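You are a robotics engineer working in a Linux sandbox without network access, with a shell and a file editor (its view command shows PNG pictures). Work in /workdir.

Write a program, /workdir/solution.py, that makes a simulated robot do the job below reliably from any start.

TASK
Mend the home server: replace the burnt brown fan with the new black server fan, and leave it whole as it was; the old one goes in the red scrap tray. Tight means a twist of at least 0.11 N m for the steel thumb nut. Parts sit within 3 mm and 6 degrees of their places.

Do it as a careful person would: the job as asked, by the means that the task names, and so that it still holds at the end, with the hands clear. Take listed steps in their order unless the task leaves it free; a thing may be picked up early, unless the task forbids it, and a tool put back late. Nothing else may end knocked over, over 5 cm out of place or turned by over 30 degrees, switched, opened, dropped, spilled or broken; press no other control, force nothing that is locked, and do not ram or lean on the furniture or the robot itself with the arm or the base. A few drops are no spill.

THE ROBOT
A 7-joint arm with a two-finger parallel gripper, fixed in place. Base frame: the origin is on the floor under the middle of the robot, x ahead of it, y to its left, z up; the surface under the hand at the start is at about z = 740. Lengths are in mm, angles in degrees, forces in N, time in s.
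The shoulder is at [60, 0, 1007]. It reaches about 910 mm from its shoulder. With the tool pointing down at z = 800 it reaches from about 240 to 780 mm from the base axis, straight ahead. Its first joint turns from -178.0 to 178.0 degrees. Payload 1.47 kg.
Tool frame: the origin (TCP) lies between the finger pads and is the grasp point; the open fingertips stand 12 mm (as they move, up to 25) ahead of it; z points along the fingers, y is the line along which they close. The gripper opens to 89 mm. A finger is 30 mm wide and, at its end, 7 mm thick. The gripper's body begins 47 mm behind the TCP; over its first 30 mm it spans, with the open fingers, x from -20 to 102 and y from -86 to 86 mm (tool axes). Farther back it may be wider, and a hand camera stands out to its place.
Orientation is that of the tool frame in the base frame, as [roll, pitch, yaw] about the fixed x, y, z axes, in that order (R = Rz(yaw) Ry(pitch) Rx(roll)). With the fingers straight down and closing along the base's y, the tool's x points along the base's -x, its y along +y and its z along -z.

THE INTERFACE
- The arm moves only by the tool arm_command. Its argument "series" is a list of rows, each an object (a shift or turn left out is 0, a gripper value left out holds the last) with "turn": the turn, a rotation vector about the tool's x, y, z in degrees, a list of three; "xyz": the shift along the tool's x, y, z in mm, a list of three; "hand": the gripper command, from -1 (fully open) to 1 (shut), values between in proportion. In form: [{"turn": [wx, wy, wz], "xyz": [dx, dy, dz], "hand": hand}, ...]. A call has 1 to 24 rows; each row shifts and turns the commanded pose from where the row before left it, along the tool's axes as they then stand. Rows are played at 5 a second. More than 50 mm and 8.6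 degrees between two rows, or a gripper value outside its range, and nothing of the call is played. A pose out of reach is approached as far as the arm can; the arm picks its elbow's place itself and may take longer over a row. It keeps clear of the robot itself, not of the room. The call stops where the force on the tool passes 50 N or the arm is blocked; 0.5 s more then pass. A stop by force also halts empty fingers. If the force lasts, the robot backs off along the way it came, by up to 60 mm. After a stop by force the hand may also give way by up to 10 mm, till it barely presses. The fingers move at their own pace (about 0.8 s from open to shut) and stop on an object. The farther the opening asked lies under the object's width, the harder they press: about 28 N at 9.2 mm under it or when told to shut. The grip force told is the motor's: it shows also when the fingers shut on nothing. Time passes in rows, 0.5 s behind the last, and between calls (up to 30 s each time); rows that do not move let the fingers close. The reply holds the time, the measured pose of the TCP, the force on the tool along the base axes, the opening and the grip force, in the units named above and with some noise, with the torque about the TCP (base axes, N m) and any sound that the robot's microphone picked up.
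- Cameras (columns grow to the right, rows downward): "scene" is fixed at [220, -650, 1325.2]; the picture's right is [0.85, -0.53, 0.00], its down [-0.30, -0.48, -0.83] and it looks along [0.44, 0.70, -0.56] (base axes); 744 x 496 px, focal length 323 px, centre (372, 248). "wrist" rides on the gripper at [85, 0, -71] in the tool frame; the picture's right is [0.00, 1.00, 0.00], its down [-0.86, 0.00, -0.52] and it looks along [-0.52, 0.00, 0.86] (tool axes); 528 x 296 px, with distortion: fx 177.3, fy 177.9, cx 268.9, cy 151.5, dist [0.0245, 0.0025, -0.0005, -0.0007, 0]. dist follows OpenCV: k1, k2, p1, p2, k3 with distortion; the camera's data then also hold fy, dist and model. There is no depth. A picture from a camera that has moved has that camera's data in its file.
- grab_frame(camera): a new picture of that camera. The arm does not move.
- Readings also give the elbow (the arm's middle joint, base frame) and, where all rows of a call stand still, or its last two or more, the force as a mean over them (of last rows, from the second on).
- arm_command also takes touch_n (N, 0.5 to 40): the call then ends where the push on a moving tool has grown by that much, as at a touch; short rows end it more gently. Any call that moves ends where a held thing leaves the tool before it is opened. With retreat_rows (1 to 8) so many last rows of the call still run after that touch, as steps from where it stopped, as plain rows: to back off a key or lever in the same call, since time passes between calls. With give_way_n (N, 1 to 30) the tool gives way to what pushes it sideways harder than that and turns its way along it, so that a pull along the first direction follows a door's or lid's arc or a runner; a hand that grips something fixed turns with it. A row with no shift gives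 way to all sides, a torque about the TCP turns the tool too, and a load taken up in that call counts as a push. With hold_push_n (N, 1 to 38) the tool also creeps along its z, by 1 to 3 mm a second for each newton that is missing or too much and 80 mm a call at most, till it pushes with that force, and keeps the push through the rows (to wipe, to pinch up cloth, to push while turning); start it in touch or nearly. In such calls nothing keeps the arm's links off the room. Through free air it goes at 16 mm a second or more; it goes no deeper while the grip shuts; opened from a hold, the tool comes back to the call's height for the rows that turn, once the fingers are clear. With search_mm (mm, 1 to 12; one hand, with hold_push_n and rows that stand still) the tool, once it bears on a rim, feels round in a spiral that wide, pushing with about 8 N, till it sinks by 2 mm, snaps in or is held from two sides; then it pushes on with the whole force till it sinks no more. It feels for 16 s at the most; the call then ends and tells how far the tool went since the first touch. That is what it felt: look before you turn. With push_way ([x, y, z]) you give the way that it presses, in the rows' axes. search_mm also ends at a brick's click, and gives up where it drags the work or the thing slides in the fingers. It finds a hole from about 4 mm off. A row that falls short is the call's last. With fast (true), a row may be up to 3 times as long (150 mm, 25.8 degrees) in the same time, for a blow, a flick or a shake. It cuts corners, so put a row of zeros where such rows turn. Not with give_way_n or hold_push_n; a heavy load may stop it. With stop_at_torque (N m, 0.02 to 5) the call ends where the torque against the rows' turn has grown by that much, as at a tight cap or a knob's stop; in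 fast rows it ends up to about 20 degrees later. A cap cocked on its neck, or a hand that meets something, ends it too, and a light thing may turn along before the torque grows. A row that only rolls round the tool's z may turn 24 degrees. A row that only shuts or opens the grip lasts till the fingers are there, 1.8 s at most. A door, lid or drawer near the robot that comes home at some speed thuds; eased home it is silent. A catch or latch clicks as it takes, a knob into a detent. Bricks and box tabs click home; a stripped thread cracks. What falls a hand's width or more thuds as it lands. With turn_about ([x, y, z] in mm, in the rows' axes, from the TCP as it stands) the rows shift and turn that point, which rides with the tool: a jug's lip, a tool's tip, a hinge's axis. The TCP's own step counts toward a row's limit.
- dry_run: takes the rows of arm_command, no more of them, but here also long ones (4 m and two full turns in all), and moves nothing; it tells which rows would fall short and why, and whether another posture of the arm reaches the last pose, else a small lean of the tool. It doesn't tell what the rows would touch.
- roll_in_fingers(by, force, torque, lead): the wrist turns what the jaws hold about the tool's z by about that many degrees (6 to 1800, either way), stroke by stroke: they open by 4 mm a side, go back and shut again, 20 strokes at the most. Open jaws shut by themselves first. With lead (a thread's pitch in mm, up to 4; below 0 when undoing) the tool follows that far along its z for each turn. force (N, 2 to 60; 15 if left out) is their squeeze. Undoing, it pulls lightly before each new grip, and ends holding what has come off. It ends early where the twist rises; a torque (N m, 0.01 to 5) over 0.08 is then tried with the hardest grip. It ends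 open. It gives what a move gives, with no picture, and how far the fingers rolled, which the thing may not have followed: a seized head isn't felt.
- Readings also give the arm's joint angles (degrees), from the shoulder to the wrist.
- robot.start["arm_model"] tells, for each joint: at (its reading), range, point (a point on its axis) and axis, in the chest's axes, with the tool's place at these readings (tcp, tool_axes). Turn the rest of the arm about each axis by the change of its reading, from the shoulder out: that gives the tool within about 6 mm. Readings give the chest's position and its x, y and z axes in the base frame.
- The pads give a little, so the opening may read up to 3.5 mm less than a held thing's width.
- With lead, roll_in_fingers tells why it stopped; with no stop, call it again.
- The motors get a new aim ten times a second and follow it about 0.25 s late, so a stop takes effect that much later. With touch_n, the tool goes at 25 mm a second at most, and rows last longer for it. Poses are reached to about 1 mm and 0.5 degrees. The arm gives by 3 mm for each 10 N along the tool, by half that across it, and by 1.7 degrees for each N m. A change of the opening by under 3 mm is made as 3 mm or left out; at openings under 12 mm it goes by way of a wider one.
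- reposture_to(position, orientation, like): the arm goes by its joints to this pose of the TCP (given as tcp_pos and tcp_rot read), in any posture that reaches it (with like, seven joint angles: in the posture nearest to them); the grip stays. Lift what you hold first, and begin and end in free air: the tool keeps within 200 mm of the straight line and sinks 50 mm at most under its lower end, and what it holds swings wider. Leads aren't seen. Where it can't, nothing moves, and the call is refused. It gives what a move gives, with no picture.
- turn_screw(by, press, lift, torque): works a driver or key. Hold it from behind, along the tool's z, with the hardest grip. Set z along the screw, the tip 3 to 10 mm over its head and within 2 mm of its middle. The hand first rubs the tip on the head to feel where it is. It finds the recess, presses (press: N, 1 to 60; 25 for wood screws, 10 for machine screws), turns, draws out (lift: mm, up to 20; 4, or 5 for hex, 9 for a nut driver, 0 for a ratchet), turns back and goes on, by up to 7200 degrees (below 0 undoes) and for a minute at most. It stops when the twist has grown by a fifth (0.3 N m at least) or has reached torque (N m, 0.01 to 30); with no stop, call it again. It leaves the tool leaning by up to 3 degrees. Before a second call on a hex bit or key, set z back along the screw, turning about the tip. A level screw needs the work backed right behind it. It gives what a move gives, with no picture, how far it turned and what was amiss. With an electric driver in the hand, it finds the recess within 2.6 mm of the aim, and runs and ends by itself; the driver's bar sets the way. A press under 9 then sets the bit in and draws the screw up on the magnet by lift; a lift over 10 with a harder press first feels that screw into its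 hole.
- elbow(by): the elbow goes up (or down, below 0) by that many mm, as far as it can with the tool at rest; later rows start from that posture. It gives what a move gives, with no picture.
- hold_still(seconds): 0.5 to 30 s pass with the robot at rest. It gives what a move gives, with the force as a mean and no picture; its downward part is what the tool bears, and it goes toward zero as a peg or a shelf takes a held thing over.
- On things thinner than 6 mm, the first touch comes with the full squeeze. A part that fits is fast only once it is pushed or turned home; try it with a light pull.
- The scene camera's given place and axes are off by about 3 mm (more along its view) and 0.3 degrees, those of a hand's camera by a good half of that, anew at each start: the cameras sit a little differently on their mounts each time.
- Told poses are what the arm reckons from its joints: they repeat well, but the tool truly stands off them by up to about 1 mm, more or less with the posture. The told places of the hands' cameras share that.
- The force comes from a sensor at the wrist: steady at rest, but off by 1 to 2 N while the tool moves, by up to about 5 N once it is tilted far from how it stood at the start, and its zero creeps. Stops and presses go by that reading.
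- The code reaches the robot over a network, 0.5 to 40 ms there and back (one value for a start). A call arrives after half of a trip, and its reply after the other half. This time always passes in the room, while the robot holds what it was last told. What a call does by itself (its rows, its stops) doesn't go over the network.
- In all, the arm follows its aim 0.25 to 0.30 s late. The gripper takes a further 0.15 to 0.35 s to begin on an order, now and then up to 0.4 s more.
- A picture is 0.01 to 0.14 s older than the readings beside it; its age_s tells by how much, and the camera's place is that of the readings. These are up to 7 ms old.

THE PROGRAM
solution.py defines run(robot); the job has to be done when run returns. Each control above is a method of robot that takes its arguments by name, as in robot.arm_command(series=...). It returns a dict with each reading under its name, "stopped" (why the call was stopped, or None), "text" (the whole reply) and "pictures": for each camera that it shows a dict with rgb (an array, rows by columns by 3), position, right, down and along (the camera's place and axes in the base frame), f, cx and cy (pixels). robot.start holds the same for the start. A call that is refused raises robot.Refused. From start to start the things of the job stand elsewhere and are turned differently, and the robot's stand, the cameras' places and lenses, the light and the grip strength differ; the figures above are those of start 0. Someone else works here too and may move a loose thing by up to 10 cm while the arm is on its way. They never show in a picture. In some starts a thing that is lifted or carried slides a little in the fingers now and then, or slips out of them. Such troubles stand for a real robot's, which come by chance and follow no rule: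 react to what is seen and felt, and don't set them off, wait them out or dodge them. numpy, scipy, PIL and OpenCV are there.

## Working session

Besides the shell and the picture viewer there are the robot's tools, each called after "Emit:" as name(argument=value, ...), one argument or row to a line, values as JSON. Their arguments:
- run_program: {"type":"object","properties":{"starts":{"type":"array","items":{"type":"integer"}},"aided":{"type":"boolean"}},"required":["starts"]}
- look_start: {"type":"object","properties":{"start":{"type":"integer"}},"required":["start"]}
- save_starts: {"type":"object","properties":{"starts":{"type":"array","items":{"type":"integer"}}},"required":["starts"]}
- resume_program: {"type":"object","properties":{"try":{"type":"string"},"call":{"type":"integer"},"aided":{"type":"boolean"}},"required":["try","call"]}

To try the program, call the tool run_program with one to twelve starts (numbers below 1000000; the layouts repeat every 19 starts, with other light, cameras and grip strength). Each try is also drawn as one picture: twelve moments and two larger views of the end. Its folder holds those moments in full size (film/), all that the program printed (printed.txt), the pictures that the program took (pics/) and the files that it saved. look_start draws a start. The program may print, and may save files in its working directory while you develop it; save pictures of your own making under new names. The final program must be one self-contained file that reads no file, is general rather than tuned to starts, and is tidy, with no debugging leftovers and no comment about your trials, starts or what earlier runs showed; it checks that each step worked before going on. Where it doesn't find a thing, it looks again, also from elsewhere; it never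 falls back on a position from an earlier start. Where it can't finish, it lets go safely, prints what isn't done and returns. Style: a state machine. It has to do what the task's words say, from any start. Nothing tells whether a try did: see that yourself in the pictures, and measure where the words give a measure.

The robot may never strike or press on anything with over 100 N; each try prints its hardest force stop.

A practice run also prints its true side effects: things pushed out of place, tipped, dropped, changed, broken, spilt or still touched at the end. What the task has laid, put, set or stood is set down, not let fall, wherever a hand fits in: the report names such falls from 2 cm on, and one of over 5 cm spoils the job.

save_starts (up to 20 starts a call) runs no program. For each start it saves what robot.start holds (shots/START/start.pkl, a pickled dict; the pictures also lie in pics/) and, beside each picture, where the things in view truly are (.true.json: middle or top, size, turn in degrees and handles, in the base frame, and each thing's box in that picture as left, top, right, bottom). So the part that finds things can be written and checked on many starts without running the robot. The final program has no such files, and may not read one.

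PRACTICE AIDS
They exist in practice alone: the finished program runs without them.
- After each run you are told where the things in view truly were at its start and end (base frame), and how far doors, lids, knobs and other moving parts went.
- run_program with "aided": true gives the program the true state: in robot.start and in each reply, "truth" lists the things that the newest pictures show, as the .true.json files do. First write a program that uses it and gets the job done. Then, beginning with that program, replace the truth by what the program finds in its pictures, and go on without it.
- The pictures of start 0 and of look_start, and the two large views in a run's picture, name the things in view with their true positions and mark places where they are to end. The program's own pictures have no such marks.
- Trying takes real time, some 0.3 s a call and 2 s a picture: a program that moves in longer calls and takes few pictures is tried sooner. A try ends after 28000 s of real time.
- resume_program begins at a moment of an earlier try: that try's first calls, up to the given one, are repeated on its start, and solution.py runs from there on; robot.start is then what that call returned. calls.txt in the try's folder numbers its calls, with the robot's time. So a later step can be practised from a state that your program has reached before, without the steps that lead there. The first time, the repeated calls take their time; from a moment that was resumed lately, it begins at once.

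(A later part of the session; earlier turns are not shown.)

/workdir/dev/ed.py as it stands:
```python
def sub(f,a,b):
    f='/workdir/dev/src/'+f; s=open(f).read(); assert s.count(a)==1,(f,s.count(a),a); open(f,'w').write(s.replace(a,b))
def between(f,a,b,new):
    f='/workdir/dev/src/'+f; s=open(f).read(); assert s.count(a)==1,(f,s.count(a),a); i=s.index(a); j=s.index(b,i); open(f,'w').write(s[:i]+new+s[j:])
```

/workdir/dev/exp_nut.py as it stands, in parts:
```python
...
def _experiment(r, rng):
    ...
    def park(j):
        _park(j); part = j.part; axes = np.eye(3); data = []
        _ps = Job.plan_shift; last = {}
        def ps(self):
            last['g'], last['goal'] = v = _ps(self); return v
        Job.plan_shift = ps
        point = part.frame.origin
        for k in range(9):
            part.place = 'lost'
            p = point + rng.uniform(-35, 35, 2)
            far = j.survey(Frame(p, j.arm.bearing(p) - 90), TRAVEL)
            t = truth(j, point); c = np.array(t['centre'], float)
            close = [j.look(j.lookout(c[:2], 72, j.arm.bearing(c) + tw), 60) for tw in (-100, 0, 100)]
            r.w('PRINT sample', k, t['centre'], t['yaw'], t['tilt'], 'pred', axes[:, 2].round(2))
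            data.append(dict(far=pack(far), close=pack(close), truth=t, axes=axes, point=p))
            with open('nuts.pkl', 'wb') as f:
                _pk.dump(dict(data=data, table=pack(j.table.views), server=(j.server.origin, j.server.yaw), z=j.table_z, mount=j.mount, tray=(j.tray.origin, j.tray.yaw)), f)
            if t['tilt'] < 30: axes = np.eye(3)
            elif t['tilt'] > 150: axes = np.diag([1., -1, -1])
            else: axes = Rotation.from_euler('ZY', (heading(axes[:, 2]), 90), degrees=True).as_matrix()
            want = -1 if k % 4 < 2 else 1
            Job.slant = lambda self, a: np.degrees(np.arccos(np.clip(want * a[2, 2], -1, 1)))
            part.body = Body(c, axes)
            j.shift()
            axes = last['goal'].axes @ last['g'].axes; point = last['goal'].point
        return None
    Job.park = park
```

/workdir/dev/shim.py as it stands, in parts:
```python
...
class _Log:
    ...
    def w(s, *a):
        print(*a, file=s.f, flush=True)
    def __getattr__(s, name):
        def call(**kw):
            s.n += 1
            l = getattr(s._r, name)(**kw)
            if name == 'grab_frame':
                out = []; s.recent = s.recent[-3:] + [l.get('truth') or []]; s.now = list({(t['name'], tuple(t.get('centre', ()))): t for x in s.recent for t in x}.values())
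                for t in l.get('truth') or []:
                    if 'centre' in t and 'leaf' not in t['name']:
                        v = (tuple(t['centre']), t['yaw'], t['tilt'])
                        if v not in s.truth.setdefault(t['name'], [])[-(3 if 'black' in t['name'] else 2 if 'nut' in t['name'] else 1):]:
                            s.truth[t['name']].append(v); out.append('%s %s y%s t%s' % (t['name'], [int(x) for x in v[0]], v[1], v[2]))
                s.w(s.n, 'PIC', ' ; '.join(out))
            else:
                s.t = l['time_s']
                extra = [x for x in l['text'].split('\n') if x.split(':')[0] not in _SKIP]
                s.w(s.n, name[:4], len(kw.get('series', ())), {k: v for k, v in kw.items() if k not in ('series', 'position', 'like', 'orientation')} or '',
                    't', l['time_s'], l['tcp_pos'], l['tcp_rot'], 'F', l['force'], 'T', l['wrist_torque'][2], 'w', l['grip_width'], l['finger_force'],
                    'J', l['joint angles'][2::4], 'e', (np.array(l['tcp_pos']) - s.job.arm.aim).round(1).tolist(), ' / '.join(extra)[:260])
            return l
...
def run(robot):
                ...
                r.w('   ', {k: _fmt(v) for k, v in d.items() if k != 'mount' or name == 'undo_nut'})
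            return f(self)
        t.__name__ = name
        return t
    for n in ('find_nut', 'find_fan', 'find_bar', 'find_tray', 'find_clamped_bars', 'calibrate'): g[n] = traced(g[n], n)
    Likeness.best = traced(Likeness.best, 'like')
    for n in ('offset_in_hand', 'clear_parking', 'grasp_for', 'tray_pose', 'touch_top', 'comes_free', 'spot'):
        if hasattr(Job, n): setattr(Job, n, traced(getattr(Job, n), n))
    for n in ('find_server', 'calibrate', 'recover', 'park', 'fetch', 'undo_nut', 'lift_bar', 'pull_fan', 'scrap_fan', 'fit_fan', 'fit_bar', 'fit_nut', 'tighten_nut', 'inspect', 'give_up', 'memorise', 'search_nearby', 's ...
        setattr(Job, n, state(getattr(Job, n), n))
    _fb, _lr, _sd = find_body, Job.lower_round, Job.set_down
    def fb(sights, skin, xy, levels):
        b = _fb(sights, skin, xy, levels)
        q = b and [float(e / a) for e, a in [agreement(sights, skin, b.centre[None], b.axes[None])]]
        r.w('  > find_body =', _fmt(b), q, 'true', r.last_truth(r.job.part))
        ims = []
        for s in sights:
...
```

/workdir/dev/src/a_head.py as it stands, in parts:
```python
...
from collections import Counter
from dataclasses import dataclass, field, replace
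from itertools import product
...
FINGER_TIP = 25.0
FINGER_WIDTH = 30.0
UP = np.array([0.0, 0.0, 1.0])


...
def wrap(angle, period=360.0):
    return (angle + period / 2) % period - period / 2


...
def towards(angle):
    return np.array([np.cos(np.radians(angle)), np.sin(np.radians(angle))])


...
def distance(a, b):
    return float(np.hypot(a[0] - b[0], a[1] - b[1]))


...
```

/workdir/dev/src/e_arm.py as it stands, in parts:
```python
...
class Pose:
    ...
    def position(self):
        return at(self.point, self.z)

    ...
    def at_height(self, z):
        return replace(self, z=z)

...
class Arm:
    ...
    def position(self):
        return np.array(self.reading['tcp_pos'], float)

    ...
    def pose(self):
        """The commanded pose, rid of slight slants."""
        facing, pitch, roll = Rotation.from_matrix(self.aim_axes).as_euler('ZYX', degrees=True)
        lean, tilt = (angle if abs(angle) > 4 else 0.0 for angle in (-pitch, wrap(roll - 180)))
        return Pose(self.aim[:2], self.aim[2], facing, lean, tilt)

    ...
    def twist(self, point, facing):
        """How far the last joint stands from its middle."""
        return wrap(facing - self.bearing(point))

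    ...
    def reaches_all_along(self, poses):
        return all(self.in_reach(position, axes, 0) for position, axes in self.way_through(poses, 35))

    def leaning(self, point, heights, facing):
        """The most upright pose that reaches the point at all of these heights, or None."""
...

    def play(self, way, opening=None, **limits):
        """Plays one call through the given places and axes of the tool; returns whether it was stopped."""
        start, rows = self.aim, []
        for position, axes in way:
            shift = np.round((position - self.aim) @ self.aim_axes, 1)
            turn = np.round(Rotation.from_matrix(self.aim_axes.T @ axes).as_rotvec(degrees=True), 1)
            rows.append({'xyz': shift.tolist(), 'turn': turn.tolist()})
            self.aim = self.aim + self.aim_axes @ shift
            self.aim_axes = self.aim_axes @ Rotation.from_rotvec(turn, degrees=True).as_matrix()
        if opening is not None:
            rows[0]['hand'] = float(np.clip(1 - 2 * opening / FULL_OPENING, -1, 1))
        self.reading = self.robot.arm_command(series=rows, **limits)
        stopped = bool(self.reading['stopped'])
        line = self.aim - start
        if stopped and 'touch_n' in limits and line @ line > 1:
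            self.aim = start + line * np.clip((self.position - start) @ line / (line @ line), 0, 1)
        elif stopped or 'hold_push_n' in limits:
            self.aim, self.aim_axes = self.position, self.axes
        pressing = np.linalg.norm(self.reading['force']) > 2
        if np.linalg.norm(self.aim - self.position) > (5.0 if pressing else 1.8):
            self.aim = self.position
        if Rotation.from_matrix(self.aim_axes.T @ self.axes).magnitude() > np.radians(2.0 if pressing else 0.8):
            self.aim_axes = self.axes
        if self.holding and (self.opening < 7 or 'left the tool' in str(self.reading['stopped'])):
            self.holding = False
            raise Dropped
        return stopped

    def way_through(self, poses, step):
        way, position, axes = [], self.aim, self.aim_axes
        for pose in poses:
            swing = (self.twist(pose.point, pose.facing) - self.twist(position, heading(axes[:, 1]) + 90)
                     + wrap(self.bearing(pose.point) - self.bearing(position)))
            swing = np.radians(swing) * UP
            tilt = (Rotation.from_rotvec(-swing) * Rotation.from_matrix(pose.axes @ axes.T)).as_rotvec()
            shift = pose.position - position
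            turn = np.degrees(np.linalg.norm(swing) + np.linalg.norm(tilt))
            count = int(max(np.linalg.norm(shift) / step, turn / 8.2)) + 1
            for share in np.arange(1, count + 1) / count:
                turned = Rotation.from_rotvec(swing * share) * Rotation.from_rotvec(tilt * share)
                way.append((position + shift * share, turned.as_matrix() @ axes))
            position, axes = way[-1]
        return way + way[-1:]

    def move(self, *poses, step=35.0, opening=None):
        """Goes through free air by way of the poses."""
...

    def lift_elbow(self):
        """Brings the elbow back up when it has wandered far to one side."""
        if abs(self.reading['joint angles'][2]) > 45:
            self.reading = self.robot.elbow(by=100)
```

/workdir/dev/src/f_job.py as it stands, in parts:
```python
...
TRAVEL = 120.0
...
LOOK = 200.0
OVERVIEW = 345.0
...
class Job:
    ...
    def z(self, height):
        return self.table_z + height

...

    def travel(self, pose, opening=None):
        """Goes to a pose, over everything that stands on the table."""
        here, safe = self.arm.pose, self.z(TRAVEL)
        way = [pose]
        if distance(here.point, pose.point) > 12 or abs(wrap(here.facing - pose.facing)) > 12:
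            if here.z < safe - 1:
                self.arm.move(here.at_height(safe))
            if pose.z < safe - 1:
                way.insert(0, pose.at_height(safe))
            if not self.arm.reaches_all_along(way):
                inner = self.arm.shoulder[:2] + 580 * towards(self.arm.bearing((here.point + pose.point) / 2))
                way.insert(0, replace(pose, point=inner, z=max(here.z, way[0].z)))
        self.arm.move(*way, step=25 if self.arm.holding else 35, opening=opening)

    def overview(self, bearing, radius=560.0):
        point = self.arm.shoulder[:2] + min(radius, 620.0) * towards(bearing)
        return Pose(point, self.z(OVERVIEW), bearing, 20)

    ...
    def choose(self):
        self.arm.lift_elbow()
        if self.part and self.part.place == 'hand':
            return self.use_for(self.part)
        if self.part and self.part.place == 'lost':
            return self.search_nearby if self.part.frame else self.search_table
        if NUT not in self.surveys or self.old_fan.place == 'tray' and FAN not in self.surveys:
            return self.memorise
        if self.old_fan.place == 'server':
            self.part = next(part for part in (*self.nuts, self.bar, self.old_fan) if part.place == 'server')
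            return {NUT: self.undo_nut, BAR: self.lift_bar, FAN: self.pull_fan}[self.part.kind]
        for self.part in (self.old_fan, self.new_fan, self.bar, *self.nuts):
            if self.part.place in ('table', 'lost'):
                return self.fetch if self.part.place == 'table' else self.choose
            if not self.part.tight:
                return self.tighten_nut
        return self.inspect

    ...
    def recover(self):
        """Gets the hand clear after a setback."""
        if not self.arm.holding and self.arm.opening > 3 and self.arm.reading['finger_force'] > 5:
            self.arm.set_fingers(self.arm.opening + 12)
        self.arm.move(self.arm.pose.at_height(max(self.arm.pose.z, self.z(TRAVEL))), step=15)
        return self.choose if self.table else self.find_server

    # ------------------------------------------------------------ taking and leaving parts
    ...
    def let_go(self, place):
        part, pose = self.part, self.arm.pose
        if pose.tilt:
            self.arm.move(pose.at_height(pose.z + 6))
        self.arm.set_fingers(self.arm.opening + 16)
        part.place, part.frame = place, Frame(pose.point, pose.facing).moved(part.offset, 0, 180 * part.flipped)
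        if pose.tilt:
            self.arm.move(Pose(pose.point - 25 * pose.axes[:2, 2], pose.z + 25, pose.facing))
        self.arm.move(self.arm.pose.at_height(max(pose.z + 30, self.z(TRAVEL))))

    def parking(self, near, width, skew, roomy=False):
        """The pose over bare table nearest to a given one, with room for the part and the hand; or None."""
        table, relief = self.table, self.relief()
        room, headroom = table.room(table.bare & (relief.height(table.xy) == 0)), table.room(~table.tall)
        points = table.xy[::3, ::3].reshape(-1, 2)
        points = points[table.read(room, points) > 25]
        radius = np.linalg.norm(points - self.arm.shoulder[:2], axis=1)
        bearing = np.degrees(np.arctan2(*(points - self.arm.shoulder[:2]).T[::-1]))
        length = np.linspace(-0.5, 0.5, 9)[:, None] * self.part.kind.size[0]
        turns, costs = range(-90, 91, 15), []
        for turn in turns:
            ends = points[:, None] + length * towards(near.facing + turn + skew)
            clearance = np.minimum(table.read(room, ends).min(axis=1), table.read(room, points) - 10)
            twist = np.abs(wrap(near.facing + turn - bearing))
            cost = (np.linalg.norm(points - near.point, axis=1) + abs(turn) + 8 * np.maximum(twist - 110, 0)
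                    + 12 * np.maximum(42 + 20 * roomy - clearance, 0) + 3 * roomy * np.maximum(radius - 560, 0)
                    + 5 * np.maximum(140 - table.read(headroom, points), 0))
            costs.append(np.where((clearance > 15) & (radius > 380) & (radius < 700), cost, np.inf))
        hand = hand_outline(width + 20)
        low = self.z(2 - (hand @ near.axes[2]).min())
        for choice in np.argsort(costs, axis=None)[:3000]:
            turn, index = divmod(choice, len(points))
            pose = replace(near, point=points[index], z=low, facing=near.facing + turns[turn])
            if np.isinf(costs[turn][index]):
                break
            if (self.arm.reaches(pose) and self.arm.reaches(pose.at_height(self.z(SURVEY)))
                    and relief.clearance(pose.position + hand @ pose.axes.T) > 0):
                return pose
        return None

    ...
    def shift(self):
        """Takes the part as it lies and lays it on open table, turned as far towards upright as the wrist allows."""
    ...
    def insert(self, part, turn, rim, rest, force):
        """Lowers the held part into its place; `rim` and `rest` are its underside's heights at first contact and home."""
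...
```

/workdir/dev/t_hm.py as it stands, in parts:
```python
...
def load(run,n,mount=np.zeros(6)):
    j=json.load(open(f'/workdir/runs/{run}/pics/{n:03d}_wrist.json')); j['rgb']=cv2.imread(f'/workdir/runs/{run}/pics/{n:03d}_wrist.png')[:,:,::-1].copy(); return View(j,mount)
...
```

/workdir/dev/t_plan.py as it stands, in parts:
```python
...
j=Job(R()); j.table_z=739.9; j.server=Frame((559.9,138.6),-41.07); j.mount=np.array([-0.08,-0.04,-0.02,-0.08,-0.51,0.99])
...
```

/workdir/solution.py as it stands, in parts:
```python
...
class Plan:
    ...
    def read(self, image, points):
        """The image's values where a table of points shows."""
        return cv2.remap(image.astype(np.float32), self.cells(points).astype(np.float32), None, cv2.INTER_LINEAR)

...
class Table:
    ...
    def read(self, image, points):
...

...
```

```bash
cd /workdir; for s in 5 9; do awk '$1>=110 && $1<=136 || /lower_r|set_down/' runs/012_start$s/log.txt | grep -v PIC | tail -22 | sed 's/ F \[.* w / w /; s/ e \[[^]]*\]//' | cut -c1-210; echo; done; python - <<'EOF'
import pickle
d=pickle.load(open('/workdir/shots/13/start.pkl','rb')); print(d['arm_model']); print(d['text'][:1500])
EOF
```

```text
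113 arm_ 3  t 184.3 [196.5, 464.8, 861.1] [179.9, -0.1, -26.3] w 59.9 0.0 J [-16.6, 97.0] 
114 arm_ 16  t 188.1 [196.2, 464.9, 812.7] [180.0, 0.0, 73.7] w 59.9 0.1 J [-7.7, -2.4] 
116 arm_ 3  t 189.3 [196.5, 464.6, 860.7] [180.0, -0.1, 73.7] w 59.9 0.0 J [-7.5, -1.4] 
117 arm_ 16  t 193.0 [196.1, 464.7, 811.8] [179.9, 0.0, 173.7] w 59.9 0.0 J [1.6, -99.6] 
  > lower_round P(196.0,462.5,772.3,f90.0,l-22,t0) 36.0
119 arm_ 3  t 197.2 [196.5, 464.7, 861.1] [179.8, 0.0, 173.6] w 59.9 0.0 J [2.3, -99.7] 
120 arm_ 16  t 201.0 [196.1, 462.2, 795.2] [-179.9, 21.9, 90.2] w 35.9 0.0 J [-6.1, -13.5] 
121 arm_ 6 {'touch_n': 6} t 202.8 [196.1, 462.1, 772.1] [-179.9, 22.0, 90.2] w 35.9 0.1 J [-7.6, -14.1] 
122 arm_ 1  t 203.9 [196.0, 462.1, 772.1] [-179.8, 22.0, 90.2] w 19.2 27.6 J [-7.6, -14.1] 
123 arm_ 7 {'touch_n': 10} t 205.9 [196.2, 462.0, 792.3] [-179.9, 22.0, 90.2] w 19.2 28.1 J [-7.5, -14.0] 
124 arm_ 5  t 207.5 [196.5, 462.4, 861.0] [-179.8, 22.0, 90.2] w 19.2 27.6 J [-7.0, -14.1] 
125 arm_ 13  t 210.7 [141.3, 527.4, 861.0] [180.0, -58.2, 73.7] w 19.2 28.1 J [-1.8, -1.6] 
  > set_down P(141.2,527.7,766.5,f73.7,l58,t0)
126 arm_ 4  t 212.0 [141.6, 527.7, 806.6] [180.0, -58.0, 73.7] w 19.2 28.4 J [-1.0, 0.7] 
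127 arm_ 24 {'touch_n': 3} t 217.1 [140.7, 527.5, 766.4] [179.9, -58.0, 73.8] w 19.2 27.7 J [-0.5, 1.7] stopped in row 23: the force on the tool changed by as much as was asked; the commanded pose now lies on t
128 arm_ 1  t 218.3 [140.7, 527.5, 766.4] [180.0, -58.0, 73.8] w 35.1 0.1 J [-0.5, 1.7] 
129 arm_ 4  t 219.7 [140.9, 527.4, 860.6] [180.0, -58.0, 73.8] w 35.1 0.2 J [0.0, -2.7] 
130 arm_ 19  t 224.0 [165.2, 436.1, 860.8] [179.9, -0.1, -9.4] w 88.8 0.0 J [23.3, -82.0] 
132 arm_ 5  t 226.1 [184.0, 552.0, 860.2] [-179.9, -0.1, -9.7] w 88.8 0.0 J [41.4, -82.1] 
133 arm_ 2  t 227.2 [185.1, 554.0, 859.7] [-179.5, -0.2, -9.4] w 88.8 0.2 J [42.3, -83.4] 
135 arm_ 23  t 230.7 [147.8, 558.4, 858.8] [179.2, -0.6, 101.2] w 88.8 0.1 J [85.6, -175.3] out of reach, approached as far as the arm can: row 14 (row 14: joint 6, 7 at its end (1 is at the shoulder); short by
136 arm_ 10  t 231.5 [147.2, 557.2, 859.2] [179.5, -1.0, 102.3] w 88.8 0.0 J [85.9, -175.4] out of reach, approached as far as the arm can: row 1 (row 1: joint 6, 7 at its end (1 is at the shoulder); short by 2

112 arm_ 6  t 189.8 [315.9, 466.2, 811.5] [179.9, -0.1, -38.7] w 60.0 0.1 J [-14.0, 94.3] 
114 arm_ 3  t 191.0 [316.0, 466.3, 859.3] [-180.0, -0.1, -38.7] w 60.0 0.2 J [-14.6, 95.6] 
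115 arm_ 16  t 194.8 [316.2, 466.6, 811.4] [179.9, 0.1, 61.2] w 60.0 0.0 J [-0.8, -0.1] 
117 arm_ 3  t 196.0 [316.0, 466.7, 859.7] [179.9, 0.0, 61.2] w 60.0 0.0 J [-0.5, 0.1] 
118 arm_ 16  t 199.8 [315.9, 467.1, 811.2] [-180.0, 0.0, 161.3] w 60.0 0.2 J [12.2, -95.0] 
  > lower_round P(316.0,464.5,771.7,f90.0,l-22,t0) 36.0
120 arm_ 3  t 204.0 [316.1, 466.8, 859.8] [179.9, 0.0, 161.3] w 60.0 0.0 J [13.5, -96.0] 
121 arm_ 15  t 207.5 [315.1, 464.3, 794.1] [179.9, 22.3, 90.2] w 36.0 0.0 J [-0.2, -20.5] 
122 arm_ 6 {'touch_n': 6} t 209.3 [315.9, 464.2, 771.3] [179.9, 22.3, 90.2] w 36.0 0.0 J [-0.1, -20.1] 
123 arm_ 1  t 210.5 [315.9, 464.2, 771.3] [179.9, 22.3, 90.2] w 20.0 27.9 J [-0.1, -20.1] 
124 arm_ 7 {'touch_n': 10} t 212.5 [316.4, 464.7, 791.7] [179.9, 22.2, 90.2] w 20.0 27.9 J [0.1, -20.4] 
125 arm_ 5  t 214.1 [316.2, 464.7, 860.1] [179.9, 22.3, 90.2] w 20.0 27.8 J [-1.2, -22.1] 
126 arm_ 15  t 217.9 [280.3, 456.9, 859.5] [179.8, -58.0, 61.6] w 20.0 27.8 J [69.1, -51.6] 
  > set_down P(280.1,457.3,765.9,f61.3,l58,t0)
127 arm_ 4  t 219.3 [280.0, 456.8, 805.3] [-180.0, -58.0, 61.6] w 20.0 27.9 J [58.9, -51.4] 
128 arm_ 24 {'touch_n': 3} t 224.4 [280.0, 457.5, 765.5] [-180.0, -58.0, 61.6] w 20.0 27.9 J [52.3, -50.7] stopped in row 23: the force on the tool changed by as much as was asked; the commanded pose now lies o
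129 arm_ 1  t 225.8 [280.0, 457.5, 765.5] [-180.0, -58.0, 61.6] w 36.0 0.0 J [52.3, -50.7] 
130 arm_ 4  t 227.2 [279.4, 456.9, 860.1] [179.9, -58.0, 61.6] w 36.0 0.0 J [68.5, -50.3] 
131 arm_ 19  t 231.6 [257.7, 397.9, 859.8] [179.9, -0.2, -22.6] w 88.8 0.1 J [77.3, -48.2] 
133 arm_ 5  t 233.4 [303.3, 508.5, 859.7] [179.9, -0.3, -22.6] w 88.8 0.1 J [71.2, -72.4] 
135 arm_ 23  t 237.0 [265.5, 519.6, 858.9] [179.5, -0.5, 92.0] w 88.8 0.0 J [87.4, -175.6] out of reach, approached as far as the arm can: row 15 (row 15: joint 6, 7 at its end (1 is at the shoulder); short by 
136 arm_ 10  t 237.8 [264.5, 518.3, 858.8] [179.5, -0.5, 93.0] w 88.8 0.1 J [87.5, -175.8] out of reach, approached as far as the arm can: row 1 (row 1: joint 6, 7 at its end (1 is at the shoulder); short by 2.

{'at': [-92.43, -50.51, 45.71, 122.6, 33.81, 96.47, 124.95], 'range': [[-175.0, 175.0], [-116.0, 118.0], [-175.0, 175.0], [-3.0, 181.0], [-175.0, 175.0], [-95.0, 178.0], [-175.0, 175.0]], 'point': [[60.0, 0.0, 0.0], [60.0, 0.0, 0.0], [69.6, 225.9, 186.4], [106.2, 201.0, 214.6], [332.2, -47.5, 316.8], [332.2, -47.5, 316.8], [375.7, -109.7, 219.7]], 'axis': [[0.0, 0.0, 1.0], [0.9991, -0.0424, 0.0], [0.0327, 0.771, 0.636], [0.717, 0.4252, -0.5524], [0.569, -0.8148, 0.1114], [0.8198, 0.5726, 0.0007], [-0.0002, 0.0015, -1.0]], 'slides': [False, False, False, False, False, False, False], 'tcp': [375.7, -109.4, 69.9], 'tool_axes': [[-1.0, 0.0003, 0.0002], [0.0003, 1.0, 0.0015], [-0.0002, 0.0015, -1.0]]}
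time_s: 0.0
tcp_pos: [375.8, -109.5, 1076.8]
tcp_rot: [179.9, 0.0, -180.0]
force: [-0.1, 0.0, -0.1]
wrist_torque: [0.0, -0.01, 0.0]
grip_width: 88.7
finger_force: 0.0
joint angles: [-92.4, -50.5, 45.7, 122.6, 33.8, 96.5, 124.9]
elbow: [105.9, 201.0, 1222.0]
chest position: [-0.0, 0.1, 1007.1]
chest axes: [[1.0, -0.0001, 0.0], [0.0001, 1.0, 0.0], [0.0, 0.0, 1.0]]
```

```bash
cd /workdir/dev && cat > /tmp/e5.py <<'EOF'
import sys; sys.path.insert(0,'/workdir/dev')
from ed import *
sub('a_head.py','FINGER_WIDTH = 30.0\n','FINGER_WIDTH = 30.0\nSTRONG_LEAN = 30.0\n')
sub('e_arm.py','''    def play(self, way''','''    def eased(self, pose):
        """The pose without a strong lean. Going into and out of such leans on the spot keeps the wrist from flipping."""
        return pose.lean > STRONG_LEAN and self.leaning(pose.point, [pose.z], pose.facing) or pose

    def play(self, way''')
sub('e_arm.py','''            count = int(max(np.linalg.norm(shift) / step, turn / 8.2)) + 1
''','''            count = int(max(np.linalg.norm(shift) / step, turn / 8.2) + 0.98)
''')
sub('e_arm.py','''            position, axes = way[-1]
        return way + way[-1:]
''','''            position, axes = pose.position, pose.axes
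        return way + [(position, axes)]
''')
between('e_arm.py','''    def lift_elbow(self):''','''self.robot.elbow(by=100)''','''    def contorted(self):
        """Whether the wrist has flipped over, or the elbow hangs far to one side and cannot be lifted."""
        if abs(self.reading['joint angles'][2]) > 45:
            self.reading = ''')
s=open('/workdir/dev/src/e_arm.py').read()
s=s.replace('''self.robot.elbow(by=100)
''','''self.robot.elbow(by=100)
        _, _, upper_arm, _, forearm, wrist, _ = self.reading['joint angles']
        return abs(upper_arm) > 70 or abs(forearm) > 90 or wrist < 0

    def unwind(self, pose):
        """Goes by the joints to a pose high in free air, in the plain posture with the elbow up."""
        like = [self.bearing(pose.point), 0, 0, 90, 0, 90, -self.twist(pose.point, pose.facing)]
        orientation = Rotation.from_matrix(pose.axes).as_euler('xyz', degrees=True)
        self.reading = self.robot.reposture_to(position=pose.position.tolist(), orientation=orientation.tolist(), like=like)
        self.aim, self.aim_axes = pose.position, pose.axes
''')
open('/workdir/dev/src/e_arm.py','w').write(s)
between('f_job.py','    def travel(self, pose, opening=None):','    def overview(','''    def rise(self):
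        """Takes the hand up over everything that stands on the table."""
        here = self.arm.pose
        high = here.at_height(max(here.z, self.z(TRAVEL)))
        if here.z < high.z - 1 or here.lean > STRONG_LEAN:
            self.arm.move(high, self.arm.eased(high), step=20)

    def travel(self, pose, opening=None):
        here, way = self.arm.pose, [pose]
        if distance(here.point, pose.point) > 12 or abs(wrap(here.facing - pose.facing)) > 12:
            self.rise()
            high = pose.at_height(max(pose.z, self.z(TRAVEL)))
            way = [self.arm.eased(high), high, pose]
            if not self.arm.reaches_all_along(way):
                inner = self.arm.shoulder[:2] + 580 * towards(self.arm.bearing((here.point + pose.point) / 2))
                way.insert(0, replace(way[0], point=inner, z=max(here.z, high.z)))
        self.arm.move(*way, step=25 if self.arm.holding else 35, opening=opening)

''')
sub('f_job.py','''        self.arm.lift_elbow()
''','''        if self.arm.contorted():
            return self.unwind
''')
sub('f_job.py','''        self.arm.move(self.arm.pose.at_height(max(self.arm.pose.z, self.z(TRAVEL))), step=15)
        return self.choose if self.table else self.find_server
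''','''        if self.arm.reading['joint angles'][5] > -60:
            self.rise()
        return self.choose if self.table else self.find_server

    def unwind(self):
        """Brings the arm back into its plain posture, high over the table's near edge."""
        bearing = self.arm.bearing(self.server.origin)
        clear = Pose(self.arm.shoulder[:2] + 480 * towards(bearing), self.z(OVERVIEW + 60), bearing)
        with suppress(Failed):
            self.arm.move(self.arm.pose.at_height(self.z(LOOK)))
        self.arm.unwind(clear)
        return self.choose
''')
sub('f_job.py','''        if self.arm.reading['joint angles'][5] > -60:
            self.rise()
''','''        with suppress(Failed):
            self.rise()
''')
sub('a_head.py','from dataclasses','from contextlib import suppress\nfrom dataclasses')
sub('f_job.py','''        self.arm.move(self.arm.pose.at_height(max(pose.z + 30, self.z(TRAVEL))))
''','''        self.rise()
''')
sub('f_job.py','''                    + 5 * np.maximum(140 - table.read(headroom, points), 0))
''','''                    + 5 * np.maximum(140 - table.read(headroom, points), 0)
                    + 8 * np.maximum(40 - twist, 0) * (near.lean > STRONG_LEAN))
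''')
s=open('/workdir/dev/shim.py').read()
s=s.replace("l['joint angles'][2::4]","[round(x) for x in l['joint angles'][2:3] + l['joint angles'][4:]]").replace("'search_table', 'shift')","'search_table', 'shift', 'unwind')")
open('/workdir/dev/shim.py','w').write(s)
s=open('/workdir/dev/exp_nut.py').read()
s=s.replace("            j.shift()\n","            j.shift()\n            if j.arm.contorted() or k == 5: r.w('PRINT unwind', j.arm.contorted()); j.unwind()\n")
open('/workdir/dev/exp_nut.py','w').write(s)
EOF
python /tmp/e5.py; sed -n '/def contorted/,$p' src/e_arm.py; cat src/*.py shim.py exp_nut.py > ../solution.py && python -m py_compile ../solution.py && python t_plan.py | grep nut
```

```text
    def contorted(self):
        """Whether the wrist has flipped over, or the elbow hangs far to one side and cannot be lifted."""
        if abs(self.reading['joint angles'][2]) > 45:
            self.reading = self.robot.elbow(by=100)
        _, _, upper_arm, _, forearm, wrist, _ = self.reading['joint angles']
        return abs(upper_arm) > 70 or abs(forearm) > 90 or wrist < 0

    def unwind(self, pose):
        """Goes by the joints to a pose high in free air, in the plain posture with the elbow up."""
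        like = [self.bearing(pose.point), 0, 0, 90, 0, 90, -self.twist(pose.point, pose.facing)]
        orientation = Rotation.from_matrix(pose.axes).as_euler('xyz', degrees=True)
        self.reading = self.robot.reposture_to(position=pose.position.tolist(), orientation=orientation.tolist(), like=like)
        self.aim, self.aim_axes = pose.position, pose.axes


left nut [668.   4. 750.] slant 90 P(665.9,3.9,31.8,f370,l-22,t0) w20/36 cost -49 skew 16 -> P(679.9,-20.4,27.4,f45,l58,t0) slant 10 3.0s
left nut [577.  82. 750.] slant 0 P(568.1,71.5,35.8,f50,l58,t0) w20/36 cost -25 skew -60 -> P(328.9,312.6,27.4,f9,l58,t0) slant 0 2.9s
left nut [577.  82. 754.] slant 90 P(575.3,77.1,44.2,f420,l-22,t0) w19/27 cost 24 skew 0 -> P(328.9,312.6,26.0,f9,l0,t0) slant 90 3.0s
left nut [619. 130. 750.] slant 0 P(621.6,135.1,33.0,f60,l0,t0) w20/36 cost -58 skew -54 -> P(328.9,312.6,25.9,f13,l0,t0) slant 0 2.9s
left nut [647.  63. 750.] slant 0 P(643.5,65.6,33.0,f320,l0,t0) w20/36 cost -59 skew 54 -> P(328.9,312.6,25.9,f6,l0,t0) slant 0 2.9s
left nut [585. 236. 752.] slant 0 P(579.7,240.6,40.4,f320,l45,t0) w20/36 cost -23 skew 63 -> P(328.9,312.6,29.5,f9,l45,t0) slant 0 3.0s
```

Emit:
run_program(
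  starts=[2,5,9,17],
  aided=true,
)

```text
start 2: the program ran to its end; ended at 637 s after 351 calls; force stops 0; side effects: none; picture: runs/013_start2/film.png
truly, at the start (base frame, mm): open home server middle [544.0, 277.0, 770.0], turned -43.0 degrees; black server fan middle [492.0, 298.0, 765.0], turned -43.0 degrees; black server fan middle [726.0, 199.0, 760.0], turned 180.0 degrees; black server fan middle [568.0, 227.0, 765.0], turned -43.0 degrees; blue fan bar middle [530.0, 263.0, 793.0], turned -43.0 degrees; steel thumb nut middle [465.0, 324.0, 794.0], turned -43.0 degrees; steel thumb nut middle [595.0, 201.0, 794.0], turned -43.0 degrees; burnt brown fan middle [530.0, 263.0, 765.0], turned -43.0 degrees; red scrap tray top [315.0, 533.0, 744.0], turned -47.0 degrees
truly, at the end (base frame, mm): 
[130] park: the left nut slipped
Traceback (most recent call last):
  File "solution.py", line 1959, in run
    r.job.run()
    ~~~~~~~~~^^
  File "solution.py", line 999, in run
    state = state()
  File "solution.py", line 1983, in park
    t = truth(j, point); c = np.array(t['centre'], float)
  File "solution.py", line 1970, in truth
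    return t[-1]
           ~^^^^
IndexError: list index out of range

calls 351 t 637.3

start 5: the program ran to its end; ended at 233 s after 139 calls; force stops 0; side effects: none; picture: runs/013_start5/film.png
truly, at the start (base frame, mm): open home server middle [371.0, 491.0, 770.0], turned -56.0 degrees; black server fan middle [325.0, 523.0, 765.0], turned -56.0 degrees; black server fan middle [692.0, 397.0, 760.0], turned 25.0 degrees; black server fan middle [383.0, 437.0, 765.0], turned -56.0 degrees; blue fan bar middle [354.0, 480.0, 793.0], turned -56.0 degrees; steel thumb nut middle [304.0, 555.0, 794.0], turned -56.0 degrees; steel thumb nut middle [404.0, 405.0, 794.0], turned -56.0 degrees; burnt brown fan middle [354.0, 480.0, 765.0], turned -56.0 degrees; red scrap tray top [145.0, 670.0, 744.0], turned -36.0 degrees; red scrap tray middle [145.0, 670.0, 754.0], turned -36.0 degrees
truly, at the end (base frame, mm): 
Traceback (most recent call last):
  File "solution.py", line 1959, in run
    r.job.run()
    ~~~~~~~~~^^
  File "solution.py", line 999, in run
    state = state()
  File "solution.py", line 1983, in park
    t = truth(j, point); c = np.array(t['centre'], float)
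  File "solution.py", line 1970, in truth
    return t[-1]
           ~^^^^
IndexError: list index out of range

calls 139 t 233.1

start 9: the program ran to its end; ended at 237 s after 138 calls; force stops 0; side effects: none; picture: runs/013_start9/film.png
truly, at the start (base frame, mm): open home server middle [498.0, 390.0, 770.0], turned -41.0 degrees; black server fan middle [445.0, 408.0, 765.0], turned -41.0 degrees; black server fan middle [623.0, 179.0, 760.0], turned 41.0 degrees; black server fan middle [524.0, 340.0, 765.0], turned -41.0 degrees; blue fan bar middle [484.0, 374.0, 793.0], turned -41.0 degrees; steel thumb nut middle [416.0, 433.0, 794.0], turned -41.0 degrees; steel thumb nut middle [552.0, 315.0, 794.0], turned -41.0 degrees; burnt brown fan middle [484.0, 374.0, 765.0], turned -41.0 degrees; red scrap tray top [307.0, 601.0, 744.0], turned -47.0 degrees; server leaflet middle [648.0, 564.0, 883.0], turned -48.0 degrees
truly, at the end (base frame, mm): 
Traceback (most recent call last):
  File "solution.py", line 1959, in run
    r.job.run()
    ~~~~~~~~~^^
  File "solution.py", line 999, in run
    state = state()
  File "solution.py", line 1983, in park
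    t = truth(j, point); c = np.array(t['centre'], float)
  File "solution.py", line 1970, in truth
    return t[-1]
           ~^^^^
IndexError: list index out of range

calls 138 t 236.9

start 17: the program ran to its end; ended at 654 s after 370 calls; force stops 0; side effects: fw nut0 is still touched; picture: runs/013_start17/film.png
truly, at the start (base frame, mm): open home server middle [382.0, 367.0, 770.0], turned -46.0 degrees; black server fan middle [332.0, 390.0, 765.0], turned -46.0 degrees; black server fan middle [609.0, 331.0, 760.0], turned -60.0 degrees; black server fan middle [404.0, 315.0, 765.0], turned -46.0 degrees; blue fan bar middle [368.0, 352.0, 793.0], turned -46.0 degrees; steel thumb nut middle [305.0, 417.0, 794.0], turned -46.0 degrees; steel thumb nut middle [430.0, 288.0, 794.0], turned -46.0 degrees; burnt brown fan middle [368.0, 353.0, 765.0], turned -46.0 degrees; red scrap tray top [179.0, 521.0, 744.0], turned -32.0 degrees; red scrap tray middle [179.0, 521.0, 754.0], turned -32.0 degrees
truly, at the end (base frame, mm): open home server middle [382.0, 367.0, 770.0], turned -46.0 degrees; black server fan middle [331.0, 390.0, 765.0], turned -46.0 degrees; black server fan middle [609.0, 331.0, 760.0], turned -60.0 degrees; black server fan middle [403.0, 315.0, 765.0], turned -46.0 degrees; blue fan bar middle [367.0, 352.0, 794.0], turned -46.0 degrees; steel thumb nut middle [127.0, 374.0, 917.0], turned -97.0 degrees; steel thumb nut middle [430.0, 288.0, 794.0], turned -46.0 degrees; burnt brown fan middle [367.0, 352.0, 765.0], turned -46.0 degrees; red scrap tray top [179.0, 521.0, 744.0], turned -32.0 degrees; red scrap tray middle [179.0, 521.0, 754.0], turned -32.0 degrees
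[332] park: a pose is out of reach
[335] unwind: it found no way there; nothing moved
[338] unwind: it found no way there; nothing moved
[341] unwind: it found no way there; nothing moved
[344] unwind: it found no way there; nothing moved
[347] unwind: it found no way there; nothing moved
[350] unwind: it found no way there; nothing moved
[353] unwind: it found no way there; nothing moved
[356] unwind: it found no way there; nothing moved
[359] unwind: it found no way there; nothing moved
[362] unwind: it found no way there; nothing moved
[365] unwind: it found no way there; nothing moved
[368] unwind: it found no way there; nothing moved
[368] Not done: the left nut is not in the server; the burnt fan is not in the tray; the new fan is not in the server
[370] park: a pose is out of reach
calls 370 t 653.8
```

```bash
cd /workdir; f(){ sed 's/ F \[.* w / w /; s/ t [0-9.]* / /; s/; the commanded.*//' | cut -c1-200; }; echo == 5; awk '$1>=119 || /lower_r|set_down/' runs/013_start5/log.txt | grep "^[0-9]\|lower_r\|set_d" | tail -23 | f; echo == 17;  grep "PRINT\|^3[12][0-9] \|^33[0-5]\|set_d\|lower_r" runs/013_start17/log.txt | grep -v PIC | tail -42 | head -28 | f; grep "PRINT sample\|PRINT unw" runs/013*/log.txt | cut -c6-
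```

```text
== 5
119 arm_ 16  [195.5, 465.0, 811.8] [179.9, 0.0, 173.7] w 59.7 0.0 J [2, -1, 39, -99] e [-0.5, 0.0, -0.6] 
120 PIC 
  > lower_round P(196.0,462.5,772.2,f90.0,l-22,t0) 36.0
121 arm_ 4  [195.9, 465.0, 861.0] [179.9, 0.0, 173.7] w 59.7 0.1 J [3, -1, 47, -100] e [-0.2, 0.1, 0.6] 
122 arm_ 16  [195.7, 462.9, 794.7] [179.8, 21.9, 89.9] w 35.6 0.2 J [-6, -2, 68, -13] e [-0.3, 0.4, -0.5] 
123 arm_ 6 {'touch_n': 6} [196.2, 462.5, 771.9] [179.8, 21.9, 89.9] w 35.6 0.1 J [-6, -2, 65, -13] e [0.2, 0.0, -0.3] 
124 arm_ 1  [196.1, 462.6, 772.3] [179.8, 21.9, 89.9] w 20.0 27.6 J [-6, -2, 65, -13] e [0.1, 0.1, 0.1] 
125 arm_ 7 {'touch_n': 10} [196.1, 462.5, 792.4] [179.8, 21.8, 89.9] w 20.0 28.0 J [-6, -3, 68, -13] e [0.1, 0.1, 0.2] 
126 arm_ 5  [195.8, 462.8, 860.0] [-180.0, 22.1, 90.0] w 20.0 27.5 J [-8, -2, 77, -14] e [-0.2, 0.3, -0.3] 
127 arm_ 20  [141.2, 528.4, 860.5] [-179.9, -58.2, 28.4] w 20.0 28.5 J [-36, -78, 42, 135] e [-0.0, 0.9, 0.1] 
  > set_down P(141.2,527.6,766.4,f28.7,l58,t0)
128 arm_ 4  [141.6, 528.0, 805.9] [-179.9, -58.1, 28.4] w 20.0 28.3 J [-20, -86, 45, 145] e [0.3, 0.4, -0.4] 
129 arm_ 24 {'touch_n': 3} [141.9, 528.1, 786.2] [-179.8, -58.1, 28.4] w 20.0 27.6 J [-19, -87, 44, 147] e [0.6, 0.5, 27.9] stops so far: 1 / stopped in row 12: the arm was blocked (arm near the robot
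130 arm_ 1  [142.0, 528.1, 786.2] [-179.8, -58.2, 28.4] w 35.9 0.1 J [-19, -87, 44, 147] e [0.7, 0.5, 0.0] stops so far: 1
131 arm_ 13  [141.7, 528.0, 860.4] [180.0, 0.1, 28.3] w 35.9 0.1 J [-2, 1, 50, 52] e [0.4, 0.4, -0.0] stops so far: 1
132 arm_ 6  [164.4, 435.9, 860.5] [-179.9, 0.1, -9.9] w 88.8 0.1 J [-7, 1, 45, 86] e [-0.3, 0.1, 0.1] stops so far: 1
133 PIC 
134 arm_ 5  [185.1, 554.0, 860.3] [-179.8, 0.0, -9.8] w 88.8 0.1 J [-8, 4, 53, 84] e [0.2, -0.1, -0.1] stops so far: 1
135 PIC 
136 arm_ 23  [126.1, 564.9, 860.5] [179.9, 0.1, 170.3] w 88.8 0.0 J [23, -13, 54, -78] e [0.4, 0.7, 0.1] stops so far: 1
137 PIC 
138 arm_ 5  [105.9, 445.5, 859.6] [179.8, 0.1, 170.2] w 88.8 0.0 J [28, -4, 45, -83] e [0.4, -0.4, -0.8] stops so far: 1
139 PIC 
== 17
PRINT unwind False
PRINT sample 6 [114.0, 427.0, 749.0] -60.0 90 pred [ 0.1  -0.14 -0.98]
  > lower_round P(122.0,416.4,769.1,f127.0,l58,t0) 35.9
  > set_down P(127.5,408.7,768.9,f82.8,l-22,t0)
PRINT unwind True
310 arm_ 23  [135.3, 483.3, 860.1] [179.9, 0.0, 167.8] w 88.7 0.0 J [53, -20, 49, -73] e [-0.2, 0.6, 0.0] 
312 arm_ 5  [109.8, 366.1, 860.9] [179.8, 0.0, 167.7] w 88.7 0.1 J [56, 20, 45, -100] e [0.1, 0.6, 0.8] 
314 arm_ 20  [123.9, 390.9, 860.0] [179.9, 0.2, 4.8] w 60.0 0.1 J [79, 30, 49, 53] e [0.0, 0.6, -0.1] 
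315 arm_ 6  [126.1, 394.6, 812.3] [179.9, 0.0, -19.6] w 60.0 0.0 J [100, 30, 40, 78] e [0.1, 0.6, 0.2] 
317 arm_ 4  [126.8, 393.8, 859.4] [179.9, 0.1, -19.6] w 60.0 0.0 J [80, 28, 48, 79] e [0.8, -0.2, -0.7] 
318 arm_ 16  [126.3, 394.1, 811.8] [179.9, 0.1, 80.4] w 60.0 0.1 J [64, -10, 35, 8] e [0.3, 0.1, -0.3] 
320 arm_ 4  [126.0, 393.4, 859.5] [179.9, 0.1, 80.4] w 60.0 0.0 J [64, 11, 44, -9] e [-0.0, -0.6, -0.6] 
321 arm_ 16  [126.3, 393.9, 811.1] [-179.8, -0.1, -179.7] w 60.0 0.1 J [51, -6, 35, -95] e [0.3, -0.1, -1.0] 
PRINT sample 7 [126.0, 394.0, 749.0] -99.0 90 pred [-0.02 -0.17  0.98]
  > lower_round P(124.3,380.9,769.1,f82.8,l58,t0) 35.9
323 arm_ 4  [125.8, 393.9, 859.4] [179.9, 0.0, -179.6] w 60.0 0.0 J [51, 7, 43, -106] e [-0.2, -0.1, -0.7] 
324 arm_ 23  [124.6, 380.5, 791.5] [180.0, -58.2, 82.8] w 36.0 0.0 J [97, 173, 46, -155] e [0.3, -0.4, -0.6] 
325 arm_ 6 {'touch_n': 6} [124.8, 380.7, 768.8] [180.0, -58.1, 82.8] w 36.0 0.1 J [114, 176, 51, -155] e [0.5, -0.2, -0.3] 
326 arm_ 1  [125.0, 380.5, 769.0] [180.0, -58.1, 82.8] w 13.3 27.4 J [114, 176, 51, -155] e [0.7, -0.4, -0.1] 
327 arm_ 7 {'touch_n': 10} [124.3, 380.3, 788.2] [180.0, -58.1, 82.7] w 13.3 28.0 J [100, 174, 47, -156] e [-0.0, -0.6, -0.9] 
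328 arm_ 5  [124.3, 381.1, 860.4] [-179.9, -58.1, 82.7] w 13.3 27.6 J [62, 161, 31, -138] e [-0.0, 0.2, 0.3] 
329 arm_ 9  [124.6, 379.1, 860.4] [-179.9, -23.4, 82.8] w 13.3 28.1 J [-84, 144, -25, -144] e [0.3, -1.8, 0.3] out of reach, approached as far as the arm can: row 6 (row 6: joint 1 at its end (1 is at
330 arm_ 4  [124.5, 377.6, 861.4] [-179.6, -23.0, 82.7] w 13.3 27.6 J [-84, 144, -26, -145] e [0.2, -3.3, 1.3] out of reach, approached as far as the arm can: row 1 (row 1: joint 1 at its end (1 is at
331 arm_ 7  [124.6, 377.5, 861.4] [-179.7, -23.0, 82.7] w 13.3 27.7 J [-84, 144, -26, -145] e [-2.9, -31.2, 1.3] out of reach, approached as far as the arm can: row 1 (row 1: joint 1 at its end (1 is 
332 arm_ 7  [124.9, 376.4, 862.5] [-179.8, -22.3, 82.8] w 13.3 27.7 J [-84, 144, -27, -145] e [-2.7, -32.4, 2.4] out of reach, approached as far as the arm can: row 1 (row 1: joint 1 at its end (1 is 
PRINT park: a pose is out of reach
333 elbo 0 {'by': 100} [124.9, 376.3, 862.4] [-179.8, -22.3, 82.8] w 13.3 28.0 J [-84, 144, -27, -145] e [0.0, -0.1, -0.1] out of reach, approached as far as the arm can: row 1
334 arm_ 4  [125.1, 375.7, 940.4] [-179.9, -22.3, 82.8] w 13.3 28.2 J [-65, 144, -43, -146] e [0.2, -0.7, 0.3] 
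013_start17/log.txt:PRINT sample 0 [164.0, 400.0, 746.0] -8.0 0 pred [0. 0. 1.]
013_start17/log.txt:PRINT sample 1 [147.0, 397.0, 749.0] -124.0 90 pred [-0.85 -0.5   0.17]
013_start17/log.txt:PRINT sample 2 [136.0, 404.0, 749.0] -1.0 90 pred [-0.15 -0.09 -0.98]
013_start17/log.txt:PRINT sample 3 [125.0, 395.0, 749.0] 78.0 90 pred [-0.03 -0.17  0.98]
013_start17/log.txt:PRINT sample 4 [125.0, 393.0, 749.0] -99.0 90 pred [-0.03 -0.17  0.98]
013_start17/log.txt:PRINT sample 5 [117.0, 403.0, 749.0] -154.0 90 pred [-0.14 -0.1  -0.98]
013_start17/log.txt:PRINT unwind False
013_start17/log.txt:PRINT sample 6 [114.0, 427.0, 749.0] -60.0 90 pred [ 0.1  -0.14 -0.98]
013_start17/log.txt:PRINT unwind True
013_start17/log.txt:PRINT sample 7 [126.0, 394.0, 749.0] -99.0 90 pred [-0.02 -0.17  0.98]
013_start17/log.txt:PRINT unwind: it found no way there; nothing moved
013_start17/log.txt:PRINT unwind: it found no way there; nothing moved
013_start17/log.txt:PRINT unwind: it found no way there; nothing moved
013_start17/log.txt:PRINT unwind: it found no way there; nothing moved
013_start17/log.txt:PRINT unwind: it found no way there; nothing moved
013_start17/log.txt:PRINT unwind: it found no way there; nothing moved
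013_start17/log.txt:PRINT unwind: it found no way there; nothing moved
013_start17/log.txt:PRINT unwind: it found no way there; nothing moved
013_start17/log.txt:PRINT unwind: it found no way there; nothing moved
013_start17/log.txt:PRINT unwind: it found no way there; nothing moved
013_start17/log.txt:PRINT unwind: it found no way there; nothing moved
013_start17/log.txt:PRINT unwind: it found no way there; nothing moved
013_start2/log.txt:PRINT sample 0 [389.0, 392.0, 746.0] -4.0 0 pred [0. 0. 1.]
013_start2/log.txt:PRINT sample 0 [669.0, 131.0, 746.0] 1.0 0 pred [0. 0. 1.]
013_start2/log.txt:PRINT sample 1 [617.0, 54.0, 746.0] -170.0 180 pred [-0.53 -0.83  0.17]
013_start2/log.txt:PRINT sample 2 [615.0, 49.0, 746.0] 165.0 180 pred [-0.  0. -1.]
013_start2/log.txt:PRINT sample 3 [610.0, 46.0, 749.0] 112.0 90 pred [ 0.63  0.76 -0.17]
013_start5/log.txt:PRINT sample 0 [196.0, 465.0, 746.0] -2.0 0 pred [0. 0. 1.]
013_start9/log.txt:PRINT sample 0 [317.0, 467.0, 746.0] -5.0 0 pred [0. 0. 1.]
```

```bash
cd /workdir; f(){ sed 's/ F \[.* w / w /; s/ t [0-9.]* / /; s/; the commanded.*//' | cut -c1-330; }; grep -h "blocked" runs/*/log.txt | f; grep -h "l58\|l45" -A2 runs/01[1-3]*/log.txt | grep -v "^--" | grep -B2 "touch_n" | grep "touch_n" | sed "s/{'touch_n': .}//; s/ e \[.*//" | f | cut -c1-120;  awk '$1>=124 && $1<=131' runs/013_start9/log.txt | f | cut -c1-200
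```

```text
129 arm_ 24 {'touch_n': 3} [141.9, 528.1, 786.2] [-179.8, -58.1, 28.4] w 20.0 27.6 J [-19, -87, 44, 147] e [0.6, 0.5, 27.9] stops so far: 1 / stopped in row 12: the arm was blocked (arm near the robot's body)
270 arm_ 20  [626.6, 41.5, 772.2] [-179.9, -57.9, -39.0] w 40.0 28.2 J [-64.6, 91.0]
291 arm_ 21  [626.1, 41.4, 766.1] [179.6, -58.2, -39.7] w 28.1 27.8 J [-63.3, 87.5]
273 arm_ 21  [337.0, 303.8, 765.9] [-179.6, -57.8, -24.3] w 29.0 27.5 J [134.4, 147.2]
185 arm_ 24  [326.4, 355.7, 766.2] [180.0, -58.0, 52.8] w 20.1 27.7 J [38.0, -34.0]
127 arm_ 24  [140.7, 527.5, 766.4] [179.9, -58.0, 73.8] w 19.2 27.7 J [-0.5, 1.7]
128 arm_ 24  [280.0, 457.5, 765.5] [-180.0, -58.0, 61.6] w 20.0 27.9 J [52.3, -50.7]
127 arm_ 24  [136.5, 400.1, 766.6] [-179.8, -57.9, 30.1] w 19.7 27.8 J [10, -100, 57, 162]
155 arm_ 24  [135.8, 400.1, 766.7] [-179.9, -57.9, 32.5] w 13.3 27.9 J [50, -108, 71, 159]
240 arm_ 24  [127.0, 408.7, 766.7] [-179.9, -57.9, 35.4] w 13.3 28.2 J [22, -106, 59, 162]
268 arm_ 24  [127.3, 409.2, 766.7] [-179.9, -57.9, 126.6] w 13.3 28.0 J [9, 103, 51, -164]
160 arm_ 24  [371.5, 400.6, 768.6] [179.8, -45.0, -0.1] w 13.3 27.5 J [-32, -76, 27, 137]
260 arm_ 24  [615.1, 48.9, 766.4] [-180.0, -57.8, 57.3] w 18.6 27.9 J [4, 92, 50, -148]
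314 arm_ 24  [615.0, 49.7, 766.4] [-179.9, -57.9, 50.1] w 20.1 27.9 J [-8, 105, 51, -149]
341 arm_ 24  [615.2, 49.8, 766.0] [-179.9, -58.1, -40.1] w 20.9 27.3 J [-61, 21, -4, 72]
129 arm_ 24  [141.9, 528.1, 786.2] [-179.8, -58.1, 28.4] w 20.0 27.6 J [-19, -87, 44, 147]
128 arm_ 24  [280.0, 457.1, 766.2] [179.4, -57.9, 106.7] w 20.0 28.1 J [13, 108, 43, -159]
124 arm_ 7 {'touch_n': 10} [316.7, 464.6, 792.3] [179.8, 22.0, 90.0] w 20.0 27.7 J [-1, -9, 72, -21] e [-0.3, 0.1, 0.7] 
125 arm_ 5  [317.0, 464.5, 860.2] [179.8, 22.1, 90.0] w 20.0 27.9 J [-1, -9, 80, -22] e [-0.0, 0.0, 0.3] 
126 arm_ 14  [280.4, 457.3, 860.0] [179.5, -58.0, 106.6] w 20.0 28.0 J [17, 98, 42, -142] e [0.4, -0.1, 0.1] 
127 arm_ 4  [280.0, 457.3, 806.0] [179.4, -57.9, 106.8] w 20.0 27.7 J [14, 104, 43, -152] e [-0.0, -0.1, 0.1] 
128 arm_ 24 {'touch_n': 3} [280.0, 457.1, 766.2] [179.4, -57.9, 106.7] w 20.0 28.1 J [13, 108, 43, -159] e [-0.0, -0.3, 8.3] stopped in row 22: the force on the tool changed by as much as was asked
129 arm_ 1  [280.0, 457.1, 766.2] [179.4, -57.9, 106.7] w 36.0 0.1 J [13, 108, 43, -159] e [-0.0, -0.3, -0.0] 
130 arm_ 14  [280.3, 456.8, 860.6] [179.9, 0.0, 106.3] w 36.0 0.2 J [6, -2, 48, -40] e [0.3, -0.6, 0.7] 
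131 arm_ 8  [201.7, 421.0, 860.0] [-179.8, -0.1, 157.5] w 88.8 0.0 J [15, -1, 45, -85] e [0.1, 0.0, 0.1] 
```

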